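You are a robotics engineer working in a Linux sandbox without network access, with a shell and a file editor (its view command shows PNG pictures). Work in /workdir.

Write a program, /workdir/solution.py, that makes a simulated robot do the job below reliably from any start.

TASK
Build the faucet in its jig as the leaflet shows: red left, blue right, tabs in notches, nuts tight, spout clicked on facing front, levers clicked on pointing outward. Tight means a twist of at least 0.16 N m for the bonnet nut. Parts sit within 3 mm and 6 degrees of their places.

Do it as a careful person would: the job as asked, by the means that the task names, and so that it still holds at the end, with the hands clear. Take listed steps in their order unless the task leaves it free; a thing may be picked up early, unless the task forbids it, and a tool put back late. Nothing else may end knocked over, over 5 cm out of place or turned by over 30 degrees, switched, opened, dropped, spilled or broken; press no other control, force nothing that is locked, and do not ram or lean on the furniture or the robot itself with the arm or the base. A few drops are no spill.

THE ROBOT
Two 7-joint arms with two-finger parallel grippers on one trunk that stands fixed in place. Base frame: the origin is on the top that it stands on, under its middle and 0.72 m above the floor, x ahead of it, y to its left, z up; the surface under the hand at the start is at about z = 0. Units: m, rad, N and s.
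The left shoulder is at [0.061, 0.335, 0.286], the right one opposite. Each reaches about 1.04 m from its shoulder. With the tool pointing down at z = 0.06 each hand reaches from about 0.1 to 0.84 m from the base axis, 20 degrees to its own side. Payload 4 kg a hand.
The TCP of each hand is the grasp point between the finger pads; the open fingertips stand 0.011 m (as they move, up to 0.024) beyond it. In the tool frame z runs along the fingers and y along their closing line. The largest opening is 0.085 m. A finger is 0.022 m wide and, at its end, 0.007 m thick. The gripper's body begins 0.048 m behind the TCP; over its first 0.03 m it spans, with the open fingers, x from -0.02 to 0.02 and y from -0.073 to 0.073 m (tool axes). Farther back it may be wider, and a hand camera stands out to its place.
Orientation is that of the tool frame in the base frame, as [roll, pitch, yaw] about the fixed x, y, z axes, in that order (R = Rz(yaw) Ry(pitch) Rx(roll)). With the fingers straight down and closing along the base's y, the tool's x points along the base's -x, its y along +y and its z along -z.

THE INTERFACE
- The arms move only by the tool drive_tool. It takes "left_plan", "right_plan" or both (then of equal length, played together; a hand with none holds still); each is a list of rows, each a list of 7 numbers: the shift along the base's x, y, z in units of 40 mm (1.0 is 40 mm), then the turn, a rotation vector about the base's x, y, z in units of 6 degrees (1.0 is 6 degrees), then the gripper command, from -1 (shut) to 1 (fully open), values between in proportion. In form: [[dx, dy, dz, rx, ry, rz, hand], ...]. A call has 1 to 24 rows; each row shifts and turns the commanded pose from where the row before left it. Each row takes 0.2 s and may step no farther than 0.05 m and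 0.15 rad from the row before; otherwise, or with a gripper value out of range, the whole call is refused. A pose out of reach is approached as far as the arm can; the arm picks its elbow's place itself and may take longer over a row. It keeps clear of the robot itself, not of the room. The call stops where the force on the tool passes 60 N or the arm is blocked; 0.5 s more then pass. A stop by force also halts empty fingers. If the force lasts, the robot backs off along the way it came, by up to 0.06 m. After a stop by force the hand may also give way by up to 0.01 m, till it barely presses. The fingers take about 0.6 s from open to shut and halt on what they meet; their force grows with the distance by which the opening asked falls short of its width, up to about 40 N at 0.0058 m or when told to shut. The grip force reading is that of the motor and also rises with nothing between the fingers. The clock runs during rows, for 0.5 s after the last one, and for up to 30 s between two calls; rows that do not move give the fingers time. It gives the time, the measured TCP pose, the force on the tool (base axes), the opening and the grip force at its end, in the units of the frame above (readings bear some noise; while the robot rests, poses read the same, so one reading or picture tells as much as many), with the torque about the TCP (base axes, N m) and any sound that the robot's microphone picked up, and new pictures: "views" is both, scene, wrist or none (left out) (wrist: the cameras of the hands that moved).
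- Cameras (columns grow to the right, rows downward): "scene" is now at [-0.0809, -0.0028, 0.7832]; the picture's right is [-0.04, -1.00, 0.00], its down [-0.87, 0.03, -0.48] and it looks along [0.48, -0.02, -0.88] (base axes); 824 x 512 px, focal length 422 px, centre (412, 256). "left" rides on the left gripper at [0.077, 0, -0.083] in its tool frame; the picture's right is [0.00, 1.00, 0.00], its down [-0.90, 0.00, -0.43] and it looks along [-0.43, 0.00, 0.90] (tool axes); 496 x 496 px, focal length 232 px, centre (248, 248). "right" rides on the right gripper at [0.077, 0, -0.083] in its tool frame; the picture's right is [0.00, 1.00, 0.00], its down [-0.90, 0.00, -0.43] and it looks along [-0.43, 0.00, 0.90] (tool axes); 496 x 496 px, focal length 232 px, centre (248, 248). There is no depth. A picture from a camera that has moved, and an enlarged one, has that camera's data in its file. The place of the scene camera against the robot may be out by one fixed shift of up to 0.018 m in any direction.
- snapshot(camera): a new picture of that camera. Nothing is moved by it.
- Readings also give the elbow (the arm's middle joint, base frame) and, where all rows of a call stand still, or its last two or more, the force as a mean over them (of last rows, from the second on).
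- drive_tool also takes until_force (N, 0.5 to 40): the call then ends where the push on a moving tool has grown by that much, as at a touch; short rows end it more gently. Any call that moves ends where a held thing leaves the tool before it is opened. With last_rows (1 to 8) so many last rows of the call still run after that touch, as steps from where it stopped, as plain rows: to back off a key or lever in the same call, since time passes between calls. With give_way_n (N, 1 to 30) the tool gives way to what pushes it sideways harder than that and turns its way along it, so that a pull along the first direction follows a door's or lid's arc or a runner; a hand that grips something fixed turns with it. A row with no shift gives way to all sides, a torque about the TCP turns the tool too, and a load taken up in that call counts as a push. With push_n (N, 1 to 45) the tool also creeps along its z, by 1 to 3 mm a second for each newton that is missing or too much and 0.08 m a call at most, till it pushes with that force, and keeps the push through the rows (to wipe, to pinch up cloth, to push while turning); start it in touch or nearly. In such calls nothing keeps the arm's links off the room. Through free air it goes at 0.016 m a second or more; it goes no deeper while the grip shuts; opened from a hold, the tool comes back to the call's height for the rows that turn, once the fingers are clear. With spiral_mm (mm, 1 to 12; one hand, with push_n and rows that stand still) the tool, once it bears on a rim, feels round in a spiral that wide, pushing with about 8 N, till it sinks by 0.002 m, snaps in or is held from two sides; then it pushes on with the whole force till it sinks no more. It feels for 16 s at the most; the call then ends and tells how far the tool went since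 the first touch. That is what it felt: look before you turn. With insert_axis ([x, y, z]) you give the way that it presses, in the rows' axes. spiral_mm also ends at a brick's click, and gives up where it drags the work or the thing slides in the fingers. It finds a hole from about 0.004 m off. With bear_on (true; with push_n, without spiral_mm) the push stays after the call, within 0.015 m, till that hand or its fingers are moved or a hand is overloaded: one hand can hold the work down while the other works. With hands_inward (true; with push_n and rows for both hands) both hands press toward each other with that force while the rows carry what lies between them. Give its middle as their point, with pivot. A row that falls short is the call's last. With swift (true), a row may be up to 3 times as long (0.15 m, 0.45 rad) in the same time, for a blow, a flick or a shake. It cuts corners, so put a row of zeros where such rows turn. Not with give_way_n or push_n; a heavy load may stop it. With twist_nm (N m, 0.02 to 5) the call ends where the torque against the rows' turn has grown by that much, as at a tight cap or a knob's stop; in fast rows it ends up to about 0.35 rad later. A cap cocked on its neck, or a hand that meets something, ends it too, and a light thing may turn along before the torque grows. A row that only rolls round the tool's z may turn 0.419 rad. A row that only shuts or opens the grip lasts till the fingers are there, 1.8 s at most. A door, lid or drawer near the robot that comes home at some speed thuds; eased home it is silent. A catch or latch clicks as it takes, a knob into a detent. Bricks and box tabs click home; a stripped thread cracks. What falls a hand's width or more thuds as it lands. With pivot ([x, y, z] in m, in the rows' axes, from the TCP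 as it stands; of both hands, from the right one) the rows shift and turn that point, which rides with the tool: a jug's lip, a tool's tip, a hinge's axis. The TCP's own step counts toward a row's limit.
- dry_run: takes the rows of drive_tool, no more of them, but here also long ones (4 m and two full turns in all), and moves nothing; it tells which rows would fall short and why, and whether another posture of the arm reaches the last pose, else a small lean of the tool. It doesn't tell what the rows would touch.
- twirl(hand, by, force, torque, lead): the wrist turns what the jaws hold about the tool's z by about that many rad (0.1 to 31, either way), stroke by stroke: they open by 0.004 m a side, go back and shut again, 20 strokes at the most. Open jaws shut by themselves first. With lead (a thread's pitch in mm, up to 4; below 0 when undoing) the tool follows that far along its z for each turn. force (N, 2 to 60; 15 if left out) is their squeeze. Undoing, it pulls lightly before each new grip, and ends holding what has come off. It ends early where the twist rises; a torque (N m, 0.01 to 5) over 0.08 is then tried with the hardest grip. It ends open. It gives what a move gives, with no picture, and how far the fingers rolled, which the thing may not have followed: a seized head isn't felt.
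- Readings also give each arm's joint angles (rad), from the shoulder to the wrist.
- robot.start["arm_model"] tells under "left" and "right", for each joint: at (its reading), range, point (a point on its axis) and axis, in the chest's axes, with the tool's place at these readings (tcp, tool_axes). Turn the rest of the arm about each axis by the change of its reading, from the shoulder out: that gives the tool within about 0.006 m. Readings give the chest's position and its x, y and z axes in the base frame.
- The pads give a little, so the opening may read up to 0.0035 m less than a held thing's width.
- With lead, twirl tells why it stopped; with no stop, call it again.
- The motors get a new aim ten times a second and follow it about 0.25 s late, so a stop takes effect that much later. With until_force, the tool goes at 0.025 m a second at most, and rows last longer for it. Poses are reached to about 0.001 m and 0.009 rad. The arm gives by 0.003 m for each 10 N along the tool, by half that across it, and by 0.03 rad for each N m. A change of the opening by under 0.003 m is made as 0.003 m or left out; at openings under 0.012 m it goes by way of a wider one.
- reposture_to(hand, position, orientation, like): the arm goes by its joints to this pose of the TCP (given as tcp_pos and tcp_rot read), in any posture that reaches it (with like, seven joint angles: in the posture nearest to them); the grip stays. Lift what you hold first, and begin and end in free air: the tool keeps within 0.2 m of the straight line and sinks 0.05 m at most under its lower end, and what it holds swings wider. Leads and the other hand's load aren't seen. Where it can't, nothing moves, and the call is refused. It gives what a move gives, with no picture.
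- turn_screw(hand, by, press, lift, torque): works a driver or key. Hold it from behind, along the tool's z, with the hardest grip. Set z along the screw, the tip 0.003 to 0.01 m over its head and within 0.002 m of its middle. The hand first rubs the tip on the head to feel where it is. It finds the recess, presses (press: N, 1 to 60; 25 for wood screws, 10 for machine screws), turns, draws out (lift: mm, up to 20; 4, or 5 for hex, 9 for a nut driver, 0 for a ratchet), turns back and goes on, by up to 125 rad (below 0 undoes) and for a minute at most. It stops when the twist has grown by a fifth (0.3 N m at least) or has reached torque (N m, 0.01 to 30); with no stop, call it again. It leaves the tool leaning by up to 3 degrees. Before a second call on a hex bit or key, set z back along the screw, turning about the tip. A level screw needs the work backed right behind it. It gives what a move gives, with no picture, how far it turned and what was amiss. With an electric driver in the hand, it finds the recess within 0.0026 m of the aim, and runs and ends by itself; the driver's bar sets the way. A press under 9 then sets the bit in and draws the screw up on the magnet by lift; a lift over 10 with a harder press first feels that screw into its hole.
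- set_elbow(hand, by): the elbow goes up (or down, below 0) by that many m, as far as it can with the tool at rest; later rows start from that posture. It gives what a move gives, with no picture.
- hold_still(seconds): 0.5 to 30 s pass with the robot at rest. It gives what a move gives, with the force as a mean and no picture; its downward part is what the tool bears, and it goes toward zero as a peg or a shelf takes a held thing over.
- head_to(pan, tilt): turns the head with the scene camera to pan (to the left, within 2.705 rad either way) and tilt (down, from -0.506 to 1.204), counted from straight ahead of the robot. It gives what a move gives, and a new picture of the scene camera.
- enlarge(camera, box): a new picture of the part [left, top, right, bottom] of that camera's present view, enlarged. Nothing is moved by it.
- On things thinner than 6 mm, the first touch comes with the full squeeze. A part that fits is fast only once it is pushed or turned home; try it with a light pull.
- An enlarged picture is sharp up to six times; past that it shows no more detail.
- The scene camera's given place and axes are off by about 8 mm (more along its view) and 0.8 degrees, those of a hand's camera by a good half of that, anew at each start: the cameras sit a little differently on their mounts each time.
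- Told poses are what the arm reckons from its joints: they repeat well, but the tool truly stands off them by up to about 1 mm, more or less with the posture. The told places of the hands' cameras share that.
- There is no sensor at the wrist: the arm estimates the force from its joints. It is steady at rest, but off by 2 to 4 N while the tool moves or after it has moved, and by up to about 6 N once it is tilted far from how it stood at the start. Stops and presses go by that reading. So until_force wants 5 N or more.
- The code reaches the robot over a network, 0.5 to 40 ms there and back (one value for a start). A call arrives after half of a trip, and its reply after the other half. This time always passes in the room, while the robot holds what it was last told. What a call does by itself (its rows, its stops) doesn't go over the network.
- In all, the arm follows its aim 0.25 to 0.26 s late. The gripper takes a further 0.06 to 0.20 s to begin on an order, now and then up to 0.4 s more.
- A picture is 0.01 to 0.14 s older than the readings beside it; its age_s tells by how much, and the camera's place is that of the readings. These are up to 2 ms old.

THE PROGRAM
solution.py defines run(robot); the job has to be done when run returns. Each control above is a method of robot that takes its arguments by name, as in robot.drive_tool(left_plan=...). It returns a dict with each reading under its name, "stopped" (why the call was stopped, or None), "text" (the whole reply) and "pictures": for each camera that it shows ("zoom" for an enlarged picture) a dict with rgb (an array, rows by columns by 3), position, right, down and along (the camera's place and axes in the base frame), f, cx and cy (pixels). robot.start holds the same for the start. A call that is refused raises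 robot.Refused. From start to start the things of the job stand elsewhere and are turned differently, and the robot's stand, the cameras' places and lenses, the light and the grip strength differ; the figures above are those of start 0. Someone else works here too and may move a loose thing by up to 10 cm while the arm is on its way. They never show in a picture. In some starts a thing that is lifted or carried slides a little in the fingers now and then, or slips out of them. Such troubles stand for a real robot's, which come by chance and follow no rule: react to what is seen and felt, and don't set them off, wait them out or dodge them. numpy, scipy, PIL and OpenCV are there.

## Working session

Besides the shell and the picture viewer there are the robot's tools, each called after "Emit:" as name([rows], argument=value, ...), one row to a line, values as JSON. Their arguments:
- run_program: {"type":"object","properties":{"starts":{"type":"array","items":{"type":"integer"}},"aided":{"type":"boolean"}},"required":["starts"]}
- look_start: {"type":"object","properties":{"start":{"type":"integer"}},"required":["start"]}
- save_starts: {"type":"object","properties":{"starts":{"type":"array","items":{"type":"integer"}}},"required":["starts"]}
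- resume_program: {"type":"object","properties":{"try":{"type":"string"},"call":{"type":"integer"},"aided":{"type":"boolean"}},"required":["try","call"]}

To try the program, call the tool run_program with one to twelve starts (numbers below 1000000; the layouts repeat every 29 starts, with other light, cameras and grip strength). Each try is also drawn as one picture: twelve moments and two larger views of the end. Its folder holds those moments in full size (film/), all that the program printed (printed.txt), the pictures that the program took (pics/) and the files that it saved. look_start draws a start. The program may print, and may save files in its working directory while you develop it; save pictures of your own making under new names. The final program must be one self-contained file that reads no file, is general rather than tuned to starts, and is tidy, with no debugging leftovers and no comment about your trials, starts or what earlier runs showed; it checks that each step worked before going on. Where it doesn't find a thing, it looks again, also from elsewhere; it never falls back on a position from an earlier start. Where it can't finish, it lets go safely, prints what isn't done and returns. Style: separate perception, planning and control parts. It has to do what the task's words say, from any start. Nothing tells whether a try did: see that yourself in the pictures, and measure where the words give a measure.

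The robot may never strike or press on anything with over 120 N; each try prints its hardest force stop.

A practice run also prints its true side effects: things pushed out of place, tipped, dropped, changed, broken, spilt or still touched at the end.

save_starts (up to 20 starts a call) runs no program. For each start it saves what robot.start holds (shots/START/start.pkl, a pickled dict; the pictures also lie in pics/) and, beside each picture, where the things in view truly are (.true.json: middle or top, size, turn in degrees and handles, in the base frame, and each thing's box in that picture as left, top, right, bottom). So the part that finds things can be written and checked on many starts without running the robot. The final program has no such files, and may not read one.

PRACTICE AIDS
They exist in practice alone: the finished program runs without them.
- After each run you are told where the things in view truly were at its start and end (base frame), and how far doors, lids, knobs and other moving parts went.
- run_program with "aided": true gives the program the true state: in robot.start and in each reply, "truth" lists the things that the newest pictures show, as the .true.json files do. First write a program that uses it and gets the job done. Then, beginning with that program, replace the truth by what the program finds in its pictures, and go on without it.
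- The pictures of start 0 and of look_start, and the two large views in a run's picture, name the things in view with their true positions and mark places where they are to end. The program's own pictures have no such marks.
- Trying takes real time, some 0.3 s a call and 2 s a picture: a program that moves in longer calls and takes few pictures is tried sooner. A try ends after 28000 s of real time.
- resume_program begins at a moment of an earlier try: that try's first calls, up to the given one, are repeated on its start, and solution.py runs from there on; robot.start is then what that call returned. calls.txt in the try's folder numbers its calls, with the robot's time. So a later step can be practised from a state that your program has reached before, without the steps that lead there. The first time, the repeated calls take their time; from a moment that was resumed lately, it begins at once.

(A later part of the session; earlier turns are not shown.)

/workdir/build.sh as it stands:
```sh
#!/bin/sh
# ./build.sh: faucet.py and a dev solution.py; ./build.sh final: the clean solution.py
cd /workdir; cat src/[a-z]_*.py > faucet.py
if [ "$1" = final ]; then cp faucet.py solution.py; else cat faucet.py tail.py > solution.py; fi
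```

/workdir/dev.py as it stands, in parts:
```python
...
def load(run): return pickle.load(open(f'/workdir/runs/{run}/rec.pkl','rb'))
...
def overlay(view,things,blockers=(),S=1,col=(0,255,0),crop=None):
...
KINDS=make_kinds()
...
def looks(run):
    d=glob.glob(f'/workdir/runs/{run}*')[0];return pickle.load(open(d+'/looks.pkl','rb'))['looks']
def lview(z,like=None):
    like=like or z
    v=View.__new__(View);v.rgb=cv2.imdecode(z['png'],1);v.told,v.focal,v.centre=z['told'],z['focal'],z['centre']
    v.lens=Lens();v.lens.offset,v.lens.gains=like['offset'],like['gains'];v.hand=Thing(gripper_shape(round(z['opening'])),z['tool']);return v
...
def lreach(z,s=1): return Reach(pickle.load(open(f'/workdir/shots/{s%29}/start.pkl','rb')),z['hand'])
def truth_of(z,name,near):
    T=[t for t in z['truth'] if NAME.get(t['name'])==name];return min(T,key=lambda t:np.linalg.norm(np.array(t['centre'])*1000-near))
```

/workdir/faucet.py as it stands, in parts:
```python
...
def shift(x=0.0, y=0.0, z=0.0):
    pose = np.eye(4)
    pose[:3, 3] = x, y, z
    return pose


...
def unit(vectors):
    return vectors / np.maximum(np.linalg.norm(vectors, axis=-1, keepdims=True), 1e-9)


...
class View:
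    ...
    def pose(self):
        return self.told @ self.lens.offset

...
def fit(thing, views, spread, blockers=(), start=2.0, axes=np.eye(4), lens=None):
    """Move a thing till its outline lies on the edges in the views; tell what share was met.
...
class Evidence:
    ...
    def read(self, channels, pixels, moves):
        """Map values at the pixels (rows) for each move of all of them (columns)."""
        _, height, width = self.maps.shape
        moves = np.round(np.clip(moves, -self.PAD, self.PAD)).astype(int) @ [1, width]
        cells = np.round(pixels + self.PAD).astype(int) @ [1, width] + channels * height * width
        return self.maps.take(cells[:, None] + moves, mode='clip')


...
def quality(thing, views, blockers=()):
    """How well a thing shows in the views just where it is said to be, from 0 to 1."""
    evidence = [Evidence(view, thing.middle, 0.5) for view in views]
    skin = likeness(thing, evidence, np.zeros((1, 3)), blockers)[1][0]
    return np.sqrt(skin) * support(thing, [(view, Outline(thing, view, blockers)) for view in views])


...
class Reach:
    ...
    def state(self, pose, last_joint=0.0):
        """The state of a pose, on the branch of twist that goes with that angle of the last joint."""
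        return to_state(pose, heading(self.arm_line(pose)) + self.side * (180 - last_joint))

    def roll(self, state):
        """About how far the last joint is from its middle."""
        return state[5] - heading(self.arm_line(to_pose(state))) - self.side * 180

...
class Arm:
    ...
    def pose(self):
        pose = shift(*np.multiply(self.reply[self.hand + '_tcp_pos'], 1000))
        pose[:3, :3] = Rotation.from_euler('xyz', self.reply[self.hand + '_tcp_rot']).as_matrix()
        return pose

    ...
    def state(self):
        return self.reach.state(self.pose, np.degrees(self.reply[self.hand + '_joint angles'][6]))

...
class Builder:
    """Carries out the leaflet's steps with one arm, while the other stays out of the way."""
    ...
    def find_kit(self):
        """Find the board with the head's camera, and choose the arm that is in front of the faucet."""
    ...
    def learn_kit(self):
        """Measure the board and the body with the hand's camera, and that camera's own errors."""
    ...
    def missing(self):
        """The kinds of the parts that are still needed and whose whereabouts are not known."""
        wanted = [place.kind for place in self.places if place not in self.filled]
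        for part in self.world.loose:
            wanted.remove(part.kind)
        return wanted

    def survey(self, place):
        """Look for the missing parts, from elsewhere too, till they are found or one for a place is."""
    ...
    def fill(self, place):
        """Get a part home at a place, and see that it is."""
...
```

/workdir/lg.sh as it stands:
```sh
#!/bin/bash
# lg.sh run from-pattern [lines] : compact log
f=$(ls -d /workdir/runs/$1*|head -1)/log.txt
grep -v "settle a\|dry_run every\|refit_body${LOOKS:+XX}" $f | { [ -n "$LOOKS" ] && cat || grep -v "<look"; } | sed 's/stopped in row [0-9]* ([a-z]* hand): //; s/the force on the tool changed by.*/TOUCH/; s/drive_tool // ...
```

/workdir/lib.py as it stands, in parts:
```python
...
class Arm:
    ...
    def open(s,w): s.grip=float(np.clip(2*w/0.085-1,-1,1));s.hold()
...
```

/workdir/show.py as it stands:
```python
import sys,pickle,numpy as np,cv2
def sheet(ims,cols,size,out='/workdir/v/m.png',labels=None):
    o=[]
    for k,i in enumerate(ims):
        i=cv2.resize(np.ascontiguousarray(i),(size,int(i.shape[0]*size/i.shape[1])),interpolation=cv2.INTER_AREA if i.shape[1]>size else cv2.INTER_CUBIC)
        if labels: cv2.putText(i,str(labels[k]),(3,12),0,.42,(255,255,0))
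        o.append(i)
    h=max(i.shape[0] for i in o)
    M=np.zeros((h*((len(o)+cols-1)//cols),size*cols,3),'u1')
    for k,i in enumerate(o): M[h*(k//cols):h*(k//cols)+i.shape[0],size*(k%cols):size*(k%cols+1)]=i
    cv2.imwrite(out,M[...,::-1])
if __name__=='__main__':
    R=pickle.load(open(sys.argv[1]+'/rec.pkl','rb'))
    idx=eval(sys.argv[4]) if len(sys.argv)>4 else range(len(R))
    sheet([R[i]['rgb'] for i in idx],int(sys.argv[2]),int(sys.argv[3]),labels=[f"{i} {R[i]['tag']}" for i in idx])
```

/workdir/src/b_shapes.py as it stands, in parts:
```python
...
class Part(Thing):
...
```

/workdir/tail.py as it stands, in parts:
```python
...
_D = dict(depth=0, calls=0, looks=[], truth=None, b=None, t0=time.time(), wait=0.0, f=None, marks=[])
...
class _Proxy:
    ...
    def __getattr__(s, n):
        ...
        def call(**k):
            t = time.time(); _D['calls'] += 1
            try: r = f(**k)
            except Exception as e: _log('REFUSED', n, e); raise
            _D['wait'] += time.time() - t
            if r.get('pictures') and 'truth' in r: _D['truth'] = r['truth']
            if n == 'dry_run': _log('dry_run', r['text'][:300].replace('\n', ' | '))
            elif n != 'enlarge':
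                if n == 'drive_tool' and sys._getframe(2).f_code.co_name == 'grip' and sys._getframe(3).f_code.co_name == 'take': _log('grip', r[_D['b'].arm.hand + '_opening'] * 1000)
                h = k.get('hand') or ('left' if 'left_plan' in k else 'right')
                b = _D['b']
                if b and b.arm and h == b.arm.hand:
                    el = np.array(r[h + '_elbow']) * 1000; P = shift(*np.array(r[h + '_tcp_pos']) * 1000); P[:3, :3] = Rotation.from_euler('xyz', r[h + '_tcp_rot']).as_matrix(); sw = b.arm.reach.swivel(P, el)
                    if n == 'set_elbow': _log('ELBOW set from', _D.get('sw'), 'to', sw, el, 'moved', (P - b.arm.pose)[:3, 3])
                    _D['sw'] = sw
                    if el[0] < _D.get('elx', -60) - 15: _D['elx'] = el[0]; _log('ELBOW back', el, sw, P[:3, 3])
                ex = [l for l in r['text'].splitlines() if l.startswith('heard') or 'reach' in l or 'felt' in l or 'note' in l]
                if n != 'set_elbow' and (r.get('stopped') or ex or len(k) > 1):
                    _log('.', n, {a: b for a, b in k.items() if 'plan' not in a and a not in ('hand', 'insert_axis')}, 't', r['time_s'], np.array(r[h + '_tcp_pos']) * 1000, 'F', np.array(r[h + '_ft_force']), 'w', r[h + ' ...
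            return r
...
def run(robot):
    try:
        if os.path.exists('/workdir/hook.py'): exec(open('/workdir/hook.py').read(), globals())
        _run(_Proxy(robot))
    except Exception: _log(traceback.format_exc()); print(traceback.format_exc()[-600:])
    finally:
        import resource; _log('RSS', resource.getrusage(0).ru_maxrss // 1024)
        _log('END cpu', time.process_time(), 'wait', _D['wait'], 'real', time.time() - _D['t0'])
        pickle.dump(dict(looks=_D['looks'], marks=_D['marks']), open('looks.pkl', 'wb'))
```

View /workdir/v/m.png

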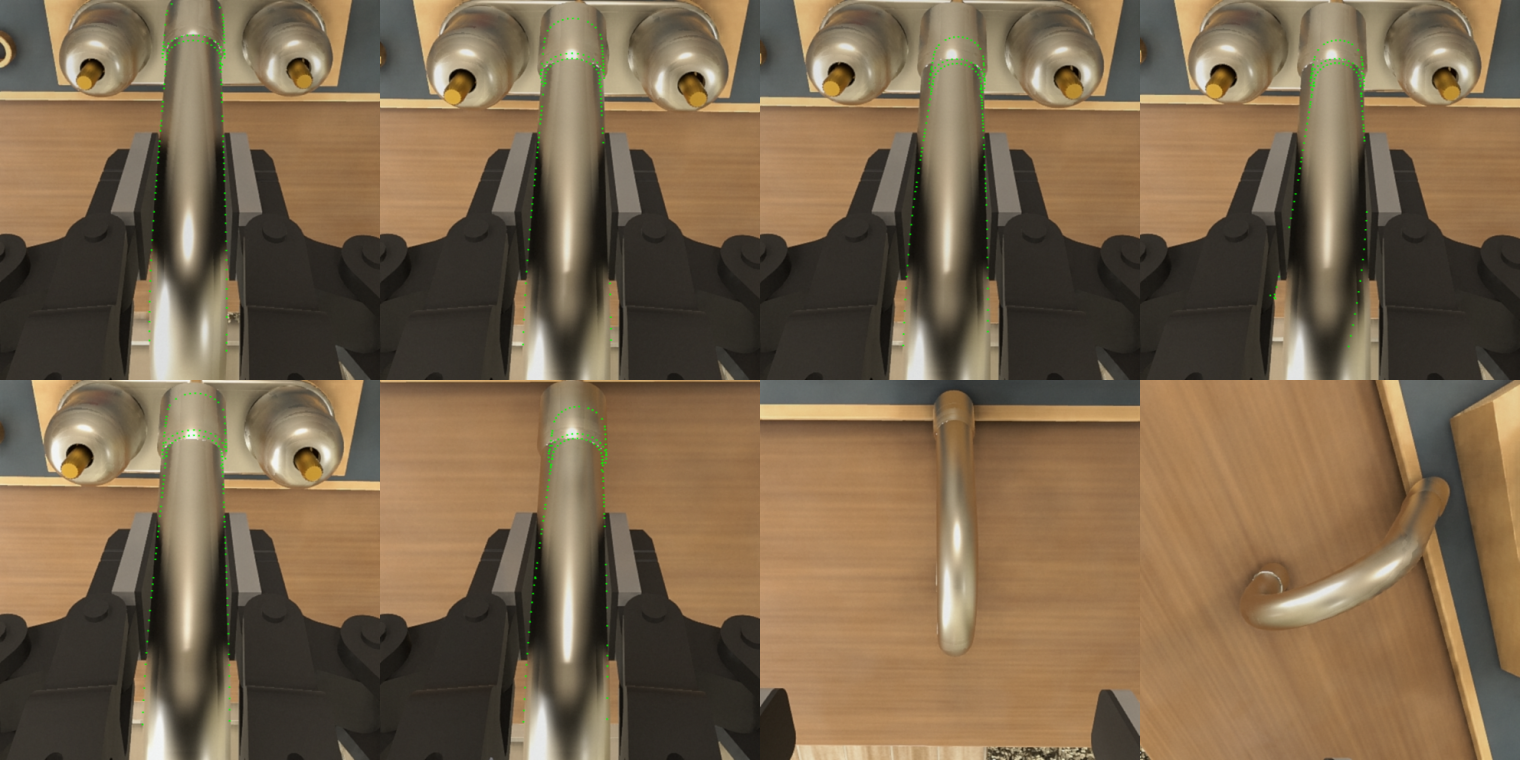

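```bash
cd /workdir && python - <<'E'
s=open('tail.py').read()
s=s.replace("                    _D['sw'] = sw\n","                    _D['sw'] = sw\n                    _D.setdefault('q', []).append((_D['calls'], n, P, np.degrees(r[h + '_joint angles']), sw, el))\n")
s=s.replace("marks=_D['marks']),","marks=_D['marks'], q=_D.get('q')),")
open('tail.py','w').write(s)
E
./build.sh; cat > hook.py <<'E'
ATTEMPTS = 4
def _run(robot):
    b = Builder(robot); b.find_kit(); b.learn_kit()
    if b.missing(): b.survey(b.places[0])
    for place in b.places[:2]: b.fill(place)
E
for p in "026*start32:fill collar" "026*start18:fill right ring" "026*start36:SLIP"; do echo "== $p"; ./lg.sh "${p%%:*}" "${p##*:}" 34 | grep -v ELBOW | cut -c1-170; done
```

```text
== 026*start32:fill collar
 345 fill collar ==================== t 663.0 cpu 56.85 wait 1505.78
 345 inspect
 351 <locate collar 0.49 [647.6 146.2 1. 0. 13.8] ERR[-0.4 0.2 1. 0. 0. ] 
 351 <locate collar 0.51 [647.6 146.2 1. 0. 123.9] ERR[-0.4 0.2 1. 0. 0. ] 
 352 <plan_step mounts True cost 1.28 w 34 lean 0.13 open 48 40 [647.6 146.2 26.4 0. -0. 108.9] [419.6 61.9 89.2 0.1 0.1 120.6] 
 352 take
 353 grip 48.4
 358 <quality 0.81 [647.2 145.2 0.9 0.6 123.9] ERR[-0.7 -0.9 0.9 0.6 0. ] 
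 361 . {'until_force': 9} t 683.3 [647.4 145.1 33.3] F [-0.4 0.2 1.1] w 48.4 TOUCH
 362 SETBACK take the fingers met something on their way to the part
 362 make_safe
 362 inspect
 371 <locate collar 0.71 [647.6 145.7 1.1 0. 55.7] ERR[-0.4 -0.3 1.1 0. 0. ] 
 372 <plan_step mounts True cost 1.37 w 34 lean 0.13 open 48 40 [647.6 145.7 26.5 0. -0. 85.7] [419.6 61.9 89.2 0.1 0.1 120.6] 
 372 take
 373 grip 48.4
 378 <quality 0.75 [647.5 145. 1. 0.6 55.6] ERR[-0.5 -1.1 1. 0.6 0. ] 
 380 . {'until_force': 9} t 706.0 [647.2 144.8 25.8] F [0.1 0.1 0.1] w 48.4 None 
 381 grip 33.6
 381 <take opening 33.6 of 34 
 383 insert
 390 <fit_in_hand 0.87 change [-0.9 0.6 -0.3] [0.2 -0.3 0. ] ERR[-0. -1.1 1.4 0.4 0. ] 
== 026*start18:fill right ring
 179 fill right ring ==================== t 238.7 cpu 36.5 wait 415.16
 179 inspect
 184 <locate ring 0.42 [629.7 17.3 22.1 0. -2.1] ERR[-0.3 0.3 2.1 0. 0. ] 
 184 <locate ring 0.47 [629.2 17.7 22.7 14.8 -84. ] ERR[-0.5 0.2 2.5 14.8 0. ] 
 185 <plan_step mounts True cost 2.91 w 23.2 lean 0.04 open 37.2 37.2 [629.7 15. 46.7 5.7 0.5 136.8] [364.7 65.1 114.3 -5.7 -8.2 145.1] 
 185 take
 186 grip 37.4
 191 <quality 0.46 [629.8 16.8 22.6 14.9 -84.1] ERR[0. -0.6 2.4 14.9 0. ] 
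 193 . {'until_force': 9} t 256.0 [631.2 14.8 46.3] F [0. -1. 1.2] w 37.4 None 
 195 grip 0.0
 197 SETBACK take the fingers did not close on the part
 197 make_safe
 197 inspect
 206 <locate ring 0.68 [629.5 17.9 20.1 0. -84.7] ERR[0.5 -0.1 0. 0. 0. ] 
 207 <plan_step mounts True cost 2.07 w 23.2 lean 0.04 open 37.2 37.2 [629.5 17.9 42.6 0. 0. 80.3] [367.9 62.9 112.9 0. 0. 134.7] 
 207 take
 208 grip 37.4
 213 <quality 0.81 [629.2 18.3 20.1 0.1 -84.7] ERR[0.2 0.3 0. 0.1 0. ] 
 215 . {'until_force': 9} t 283.4 [628.7 19.2 42.2] F [0.7 -2.4 1.8] w 37.4 None 
 217 grip 22.7
 217 <take opening 22.7 of 23.2 
 219 insert
 224 <fit_in_hand 0.71 change [-0.5 0.2 0.1] [0.1 -1.1 -0. ] ERR[-1.1 0.9 -0.8 1. 0. ] 
 227 <hold_at miss [-0.2 -0.1 0.1] [0.1 -0.3 0.5] 
== 026*start36:SLIP
 481 SLIP at [664.5 -76.8 181.8 -0. -0.1 -90.2] in ['fetch', 'insert', 'travel', 'check']
 481 SETBACK insert the part slipped out of the fingers
 481 make_safe
 481 survey
 502 <locate blue lever 0.62 [604.7 -77.3 11.6 0. 90. ] ERR[-0.3 -0.2 -0.4 0. -0. ] 
 502 spot_parts
 502 <locate red lever 0.0 
 502 <locate red lever 0.05 [667.3 -77.6 4.5 11. 95.5] ERR[33.7 7.2 -1.2 -79. 0. ] 
 502 <locate red lever 0.18 [635. -85.7 -2.1 13.9 102.5] ERR[-3. 1.2 -13.8 -76.1 0. ] 
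 502 <spot_parts [] (1.6s)
 502 spot_parts
 502 <locate red lever 0.0 
 502 <locate red lever 0.05 [667.3 -77.6 4.5 11. 95.5] ERR[33.7 7.2 -1.2 -79. 0. ] 
 502 <locate red lever 0.44 [645.4 -84.6 23.5 85.2 99.5] ERR[-0.4 -0. -0.4 -4.8 0. ] (1.3s)
 502 <spot_parts ['red lever'] (1.9s)
 502 inspect
 509 <locate red lever 0.42 [645.9 -85.2 22.5 85.8 98.8] ERR[0.3 -0.3 -1.2 -4.2 0. ] 
 509 <locate red lever 0.42 [646. -84.9 22.4 86.5 99.6] ERR[0.1 -0.2 -0.4 -3.5 0. ] (1.5s)
 509 <plan_step NONE (25.9s)
 509 make_room
 509 inspect
 515 <locate blue lever 0.58 [604.5 -77.5 11.4 0. 89.8] ERR[-0.4 -0.4 -0.5 0. -0.2] (1.1s)
 516 take
 517 grip 18.4
```

Emit:
run_program(starts=[15,29], aided=true)

```text
start 15: the program ran to its end; ended at 316 s after 243 calls; force stops 0; side effects: none; picture: runs/027_start15/film.png
truly, at the start (base frame, m): red valve cartridge middle [0.544, 0.018, 0.042], turned 170.0 degrees; packing ring middle [0.63, 0.082, 0.022], turned 180.0 degrees; handle bell middle [0.189, 0.166, 0.023], turned -37.0 degrees; blue valve cartridge middle [0.784, -0.017, 0.009], turned -83.0 degrees; packing ring middle [0.63, 0.017, 0.022], turned 180.0 degrees; handle bell middle [0.258, -0.027, 0.035], turned 10.0 degrees; spout collar middle [0.524, 0.159, 0.011], turned -162.0 degrees; lift rod middle [0.64, -0.053, 0.051], turned -180.0 degrees; bonnet nut middle [0.708, 0.084, 0.02], turned -65.0 degrees; red dot lever middle [0.136, 0.066, 0.02], turned -137.0 degrees; bonnet nut middle [0.695, 0.012, 0.02], turned 180.0 degrees; blue dot lever middle [0.195, 0.053, 0.024], turned -90.0 degrees; gooseneck spout middle [0.415, -0.058, 0.082], turned -90.0 degrees; faucet body middle [0.42, 0.062, 0.06], turned 180.0 degrees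; leaflet middle [0.458, -0.273, 0.133], turned 179.0 degrees; faucet parts board middle [0.42, -0.008, 0.036], turned 180.0 degrees
truly, at the end (base frame, m): red valve cartridge middle [0.471, 0.062, 0.094], turned -177.0 degrees; packing ring middle [0.63, 0.082, 0.022], turned 180.0 degrees; handle bell middle [0.189, 0.166, 0.023], turned -37.0 degrees; blue valve cartridge middle [0.369, 0.062, 0.094], turned 0.0 degrees; packing ring middle [0.63, 0.017, 0.022], turned 180.0 degrees; handle bell middle [0.258, -0.027, 0.035], turned 10.0 degrees; spout collar middle [0.524, 0.159, 0.011], turned -162.0 degrees; lift rod middle [0.64, -0.053, 0.051], turned -180.0 degrees; bonnet nut middle [0.708, 0.084, 0.02], turned -65.0 degrees; red dot lever middle [0.136, 0.066, 0.02], turned -137.0 degrees; bonnet nut middle [0.695, 0.012, 0.02], turned 180.0 degrees; blue dot lever middle [0.195, 0.053, 0.024], turned -90.0 degrees; gooseneck spout middle [0.415, -0.058, 0.082], turned -90.0 degrees; faucet body middle [0.419, 0.062, 0.06], turned 180.0 degrees; faucet parts board middle [0.42, -0.008, 0.036], turned 180.0 degrees; leaflet middle [0.458, -0.273, 0.133], turned 179.0 degrees

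start 29: the program ran to its end; ended at 244 s after 245 calls; force stops 0; side effects: none; picture: runs/027_start29/film.png
truly, at the start (base frame, m): red valve cartridge middle [0.293, 0.043, 0.042], turned -111.0 degrees; packing ring middle [0.17, -0.082, 0.022], turned 0.0 degrees; handle bell middle [0.588, -0.154, 0.028], turned -123.0 degrees; blue valve cartridge middle [0.014, -0.082, 0.009], turned -90.0 degrees; packing ring middle [0.17, -0.017, 0.022], turned 0.0 degrees; handle bell middle [0.528, 0.044, 0.035], turned 171.0 degrees; spout collar middle [0.237, 0.039, 0.023], turned -84.0 degrees; lift rod middle [0.16, 0.053, 0.051], turned 0.0 degrees; bonnet nut middle [0.105, -0.082, 0.02], turned 0.0 degrees; red dot lever middle [0.667, -0.054, 0.02], turned 4.0 degrees; bonnet nut middle [0.105, -0.012, 0.02], turned 0.0 degrees; blue dot lever middle [0.605, -0.053, 0.024], turned 90.0 degrees; gooseneck spout middle [0.385, 0.058, 0.082], turned 90.0 degrees; faucet body middle [0.38, -0.062, 0.06], turned 0.0 degrees; leaflet middle [0.414, 0.282, 0.133], turned 0.0 degrees; faucet parts board middle [0.38, 0.008, 0.036], turned 0.0 degrees
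truly, at the end (base frame, m): red valve cartridge middle [0.328, -0.062, 0.094], turned 180.0 degrees; packing ring middle [0.17, -0.082, 0.022], turned 0.0 degrees; handle bell middle [0.588, -0.154, 0.028], turned -123.0 degrees; blue valve cartridge middle [0.469, -0.207, 0.03], turned 150.0 degrees; packing ring middle [0.17, -0.017, 0.022], turned 0.0 degrees; handle bell middle [0.528, 0.044, 0.035], turned 171.0 degrees; spout collar middle [0.237, 0.039, 0.023], turned -84.0 degrees; lift rod middle [0.16, 0.053, 0.051], turned 0.0 degrees; bonnet nut middle [0.105, -0.082, 0.02], turned 0.0 degrees; red dot lever middle [0.667, -0.054, 0.02], turned 4.0 degrees; bonnet nut middle [0.105, -0.012, 0.02], turned 0.0 degrees; blue dot lever middle [0.605, -0.053, 0.024], turned 90.0 degrees; gooseneck spout middle [0.385, 0.058, 0.082], turned 90.0 degrees; faucet body middle [0.379, -0.062, 0.06], turned 0.0 degrees; faucet parts board middle [0.38, 0.008, 0.036], turned 0.0 degrees; leaflet middle [0.414, 0.282, 0.133], turned 0.0 degrees
right cartridge: the fingers cannot get at the part
right cartridge: the fingers cannot get at the part
Traceback (most recent call last):
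  File "solution.py", line 2332, in run
    _run(_Proxy(robot))
    ~~~~^^^^^^^^^^^^^^^
  File "<string>", line 5, in _run
  File "solution.py", line 2266, in g
    try: r = f(*a, **k)
             ~^^^^^^^^^
  File "solution.py", line 2161, in fill
    raise Impasse(f'the {place.name} could not be fitted')
<run_path>.Impasse: the right cartridge could not be fitted
```

```bash
cd /workdir && export OPENBLAS_NUM_THREADS=1 PYTHONPATH=$PYTHONPATH:/workdir; cat > t/q.py <<'E'
from dev import *
np.set_printoptions(precision=0)
d=glob.glob(f'runs/{sys.argv[1]}*')[0];D=pickle.load(open(d+'/looks.pkl','rb'));r=lreach(D['looks'][0]);last=None
for c,n,P,q,sw,el in D['q']:
    if int(sys.argv[2])<=c<=int(sys.argv[3]) and (last is None or np.abs(q-last).max()>7):
        last=q;s=r.state(P,q[6]);print(c,'SET' if n=='set_elbow' else '   ',' '.join('%4.0f'%x for x in s),'| q',' '.join('%4.0f'%x for x in q),'| sw %4.0f roll %4.0f'%(sw,r.roll(s)))
E
python t/q.py 027_start29 0 160
```

```text
6      238 -172  400   -0   -0 -172 | q -109   11 -154   98    5   92  -36 | sw    4 roll  -35
7      174  -44  400   -0   -0 -269 | q  -87    0 -152   90    0   91 -153 | sw   -4 roll -158
8      174  -44  310   -0    0 -269 | q  -85   -2 -148  104   -1   74 -152 | sw   -5 roll -158
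10      264  -42  310   -0    0 -269 | q  -93  -10 -138   98   -7   76 -132 | sw  -12 roll -144
12      359  -40  310   -0    0 -269 | q -109  -19 -138   87  -13   79 -117 | sw  -19 roll -134
14 SET  359  -40  310   -0   -0 -269 | q -120  -17 -153   87   -7   78 -122 | sw  -13 roll -134
15      449  -38  309    0    0 -269 | q -127  -27 -149   74  -14   83 -111 | sw  -19 roll -126
17 SET  448  -38  310    0    0 -269 | q -134  -25 -160   74   -9   82 -116 | sw  -13 roll -126
18      544  -37  310    0    0 -269 | q -138  -39 -148   53  -20   92 -106 | sw  -26 roll -120
20 SET  544  -37  310    0    0 -269 | q -143  -37 -160   54  -12   91 -111 | sw  -17 roll -120
21      628  -38  310   -0    0 -269 | q -150  -54 -151   21  -24  107 -108 | sw  -32 roll -117
22 SET  628  -37  310   -0    0 -269 | q -152  -53 -165   22  -12  105 -111 | sw  -19 roll -117
26      381  -54  305    0   -0 -270 | q -118  -19 -145   87  -11   77 -116 | sw  -16 roll -131
27 SET  381  -54  305    0   -0 -270 | q -132  -17 -165   87   -5   76 -123 | sw   -8 roll -131
28      381  -53  260    0    0 -270 | q -125  -19 -156   93   -8   69 -120 | sw  -12 roll -132
30      381  -54  260   -0   -0 -190 | q -119  -21 -148   93  -11   70  -36 | sw  -16 roll  -52
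31 SET  380  -54  260   -0   -0 -190 | q -130  -19 -162   93   -6   69  -42 | sw   -9 roll  -52
32      381  -53  200   -0   -0 -190 | q -122  -24 -152   99  -13   60  -35 | sw  -15 roll  -52
34 SET  380  -54  200    0   -0 -190 | q -132  -22 -166  100   -7   58  -41 | sw   -8 roll  -51
35      381  -54  200    0   -0 -100 | q -121  -24 -150  100  -14   60   56 | sw  -15 roll   39
37 SET  381  -54  200    0   -0 -100 | q -131  -22 -165  100   -7   58   49 | sw   -9 roll   39
38      381  -54  200    0   -0   10 | q -127  -23 -158  100  -10   59  162 | sw  -12 roll  149
40      292   44  200   -0   -0    1 | q -104  -26 -150   96  -14   61  139 | sw  -16 roll  122
41 SET  292   43  200   -0   -0    1 | q -111  -25 -161   97   -9   60  134 | sw  -11 roll  122
44      437   43  184    0    0  -30 | q -120  -39 -147   79  -22   69  124 | sw  -24 roll  105
48 SET  437   43  185    0    0  -30 | q -134  -36 -172   80   -5   65  112 | sw   -7 roll  105
49      292   44  185   -0   -0 -126 | q  -92  -32 -130   97  -27   63   24 | sw  -28 roll   -4
50 SET  292   43  185   -0   -0 -126 | q -114  -25 -165   98   -8   58    7 | sw   -9 roll   -4
51      293   42  109    0    0 -126 | q -107  -34 -153  104  -20   47   19 | sw  -16 roll   -4
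58      293   42  154   -0    0 -126 | q -105  -30 -150  100  -18   54   16 | sw  -17 roll   -4
59 SET  293   43  154    0    0 -126 | q -111  -28 -160  101  -12   53   11 | sw  -12 roll   -4
60      328  -62  154   -0   -0 -195 | q -104  -28 -132  111  -25   53  -31 | sw  -24 roll  -60
74      328  -62  114    1    0 -195 | q -107  -31 -134  115  -32   47  -24 | sw  -25 roll  -60
77      328  -64  161    1    1 -195 | q -103  -27 -130  111  -26   54  -29 | sw  -24 roll  -60
78 SET  328  -64  161    1    1 -195 | q -120  -22 -155  112  -13   50  -43 | sw  -12 roll  -60
80      284 -110  185    0    0 -120 | q -113  -12 -148  120   -9   50   30 | sw  -10 roll   15
83      380 -110  184    0   -0 -150 | q -120  -23 -142  107  -17   56   16 | sw  -18 roll   -5
85 SET  380 -110  184    0   -0 -150 | q -129  -21 -153  108  -11   54   11 | sw  -13 roll   -5
86      157 -129  185    0   -0  -60 | q  -96    1 -154  133    1   47   61 | sw   -3 roll   55
88      -35 -178  185   -0   -0  -60 | q  -36    7 -154  139    5   48   -2 | sw    2 roll   -2
96       12  -83  185    0   -1   90 | q  -57   -3 -152  129   -1   48  176 | sw   -4 roll  169
97       11  -83   66    0   -1   90 | q  -79  -22 -175  141   -2   17  175 | sw   -2 roll  167
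100       13  -81   22    0   -2   90 | q  -79  -32 -175  142   -2    6  175 | sw   -2 roll  167
107       13  -82   52    0   -2   89 | q  -79  -25 -175  141   -1   14  174 | sw   -2 roll  167
108       14  -81  130   -0   -1   89 | q  -80  -10 -175  135   -1   35  175 | sw   -3 roll  168
109      363 -179  130    1    0  -83 | q -114  -30 -121  120  -35   49  112 | sw  -30 roll   71
110      469 -208  130    0    0 -135 | q -126  -45 -114  104  -46   65   74 | sw  -44 roll   28
111 SET  469 -208  131    0    0 -135 | q -150  -30 -155  104  -17   49   48 | sw  -15 roll   28
112      470 -207   47    1    1 -135 | q -145  -41 -147  108  -34   41   62 | sw  -22 roll   28
121 SET  470 -209   66    1    1 -135 | q -156  -36 -163  108  -18   39   50 | sw  -11 roll   29
122      470 -210  184    1    1 -134 | q -142  -28 -142  100  -21   60   53 | sw  -21 roll   30
123 SET  470 -210  184    1    1 -134 | q -147  -26 -150  100  -17   59   49 | sw  -17 roll   30
124      518 -255  185    0    0 -120 | q -156  -30 -153   93  -15   61   68 | sw  -16 roll   51
127 SET  518 -254  185    0   -0 -120 | q -162  -28 -163   94  -10   59   63 | sw  -11 roll   50
128      325 -254  186   -0   -0 -120 | q -130   -8 -137  125   -7   49   58 | sw  -10 roll   43
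132      508 -244  185   28   29 -224 | q -167  -55 -133   67  -47  112  -13 | sw  -39 roll  -39
133 SET  508 -244  185   28   29 -224 | q -175  -51 -153   68  -37  104  -21 | sw  -23 roll  -39
134      508 -244   62   28   29 -224 | q -169  -64 -142   72  -47   97   -9 | sw  -34 roll  -39
140 SET  487 -224   58   28   29 -224 | q -171  -59 -153   78  -42   89  -13 | sw  -24 roll  -41
141      487 -223  131   28   29 -224 | q -167  -54 -143   76  -44   99  -13 | sw  -31 roll  -41
142 SET  487 -224  130   28   29 -224 | q -172  -52 -154   77  -38   95  -18 | sw  -22 roll  -41
143      452 -202  130  -15  -46 -198 | q -102  -38 -134  140  -50  -20  -11 | sw  -26 roll  -68
144 SET  452 -202  130  -15  -46 -198 | q -117  -33 -154  140  -63  -31    3 | sw  -14 roll  -68
145      452 -202   79  -15  -45 -199 | q -117  -44 -155  140  -50  -34  -16 | sw  -16 roll  -69
148      451 -202   63  -15  -45 -198 | q -115  -48 -152  140  -45  -34  -24 | sw  -19 roll  -68
153      421 -192   84  -15  -46 -198 | q -105  -45 -146  142  -52  -29  -21 | sw  -21 roll  -75
154 SET  421 -192   84  -15  -46 -198 | q -116  -42 -163  143  -61  -39  -11 | sw  -10 roll  -75
155      420 -192  185  -15  -46 -199 | q  -92  -25 -132  138  -94  -24   34 | sw  -21 roll  -75
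156 SET  420 -192  185  -15  -46 -198 | q -115  -20 -162  139  -91  -38   31 | sw   -7 roll  -75
157      422 -245  185   -3   -7  152 | q -163  -14 -175  116 -175  -44  136 | sw   -4 roll  314
160      441 -189  185   -4   -5  151 | q -155  -19 -175  108 -175  -49  128 | sw   -4 roll  306
```

```bash
cd /workdir && rm hook.py; export OPENBLAS_NUM_THREADS=1 PYTHONPATH=$PYTHONPATH:/workdir; LOOKS=1 ./lg.sh "026*start18" "fill right ring" 22 | cut -c1-150; cat > t/a.py <<'E'
from dev import *
L=looks('026_start18');ims=[]
for i,z in enumerate(L):
    if len(z['filled'])==3 and len(ims)<6:
        v=lview(z);t=truth_of(z,'ring',np.array([630,17,22]));p=Part(KINDS['ring'],shift(629.5,17.9,20.1));ims.append(overlay(v,[p]))
        q=Part(p.kind,p.pose);s=fit(q,[v],[2,2,.01,.01,.01,.01]);print(i,q.pose[:3,3],s,quality(q,[v]),unit(v.eye-p.middle),np.linalg.norm(v.eye-p.middle))
sheet(ims,3,400)
E
python t/a.py
```

```text
 179 fill right ring ==================== t 238.7 cpu 36.5 wait 415.16
 179 inspect
 181 <look 28 [534.1 16.8 185.2 -0.1 0.2 120. ] 
 182 ELBOW set from -23.04 to -19.37 [256.1 122. 596. ] moved [-0.3 0.4 -0.3]
 184 <look 29 [629.2 160.6 185.4 -0.2 0.2 120. ] 
 184 <locate ring 0.42 [629.7 17.3 22.1 0. -2.1] ERR[-0.3 0.3 2.1 0. 0. ] 
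 184 <locate ring 0.47 [629.2 17.7 22.7 14.8 -84. ] ERR[-0.5 0.2 2.5 14.8 0. ] 
 185 <plan_step mounts True cost 2.91 w 23.2 lean 0.04 open 37.2 37.2 [629.7 15. 46.7 5.7 0.5 136.8] [364.7 65.1 114.3 -5.7 -8.2 145.1] 
 185 take
 186 grip 37.4
 187 ELBOW set from -28.8 to -15.27 [330.1 201. 583. ] moved [-0.1 -0.1 0.2]
 189 ELBOW set from -36.56 to -13.03 [355. 123.8 505. ] moved [0. 0.4 -0.2]
 191 <look 30 [629.9 10. 92.1 5.8 0.7 137.1] 
 191 <quality 0.46 [629.8 16.8 22.6 14.9 -84.1] ERR[0. -0.6 2.4 14.9 0. ] 
 193 . {'until_force': 9} t 256.0 [631.2 14.8 46.3] F [0. -1. 1.2] w 37.4 None 
 195 grip 0.0
 197 SETBACK take the fingers did not close on the part
 197 make_safe
 197 inspect
 198 ELBOW set from -30.7 to -11.1 [362.9 116.2 484.9] moved [0.2 -0.3 -0.5]
 200 ELBOW set from -31.86 to -27.5 [343.1 100.9 498.1] moved [0.1 -0.3 0.1]
 203 <look 31 [581.9 -31.8 184.8 0. -0.1 149.7] 
28 [630.84  17.25  20.1 ] 0.9012257756758182 0.8439055561762342 [-0.24 -0.25  0.94] 258.8614801326065
29 [628.77  17.25  20.1 ] 0.9097528975578826 0.8573148233241663 [0.12 0.31 0.94] 257.6334916611528
30 [629.41  17.14  20.1 ] 0.8661810746499441 0.7610979813613404 [ 0.3  -0.41  0.86] 166.1521606749196
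31 [629.73  18.1   20.1 ] 0.9098634597365608 0.8676096061079545 [ 0.04 -0.35  0.94] 258.4337124815416
32 [628.93  17.66  20.1 ] 0.8641657654445631 0.8129273861707413 [-0.28  0.17  0.94] 256.21672633188774
33 [629.21  18.33  20.1 ] 0.8829390456311308 0.7812479850630855 [-0.09 -0.43  0.9 ] 161.50642829040328
```

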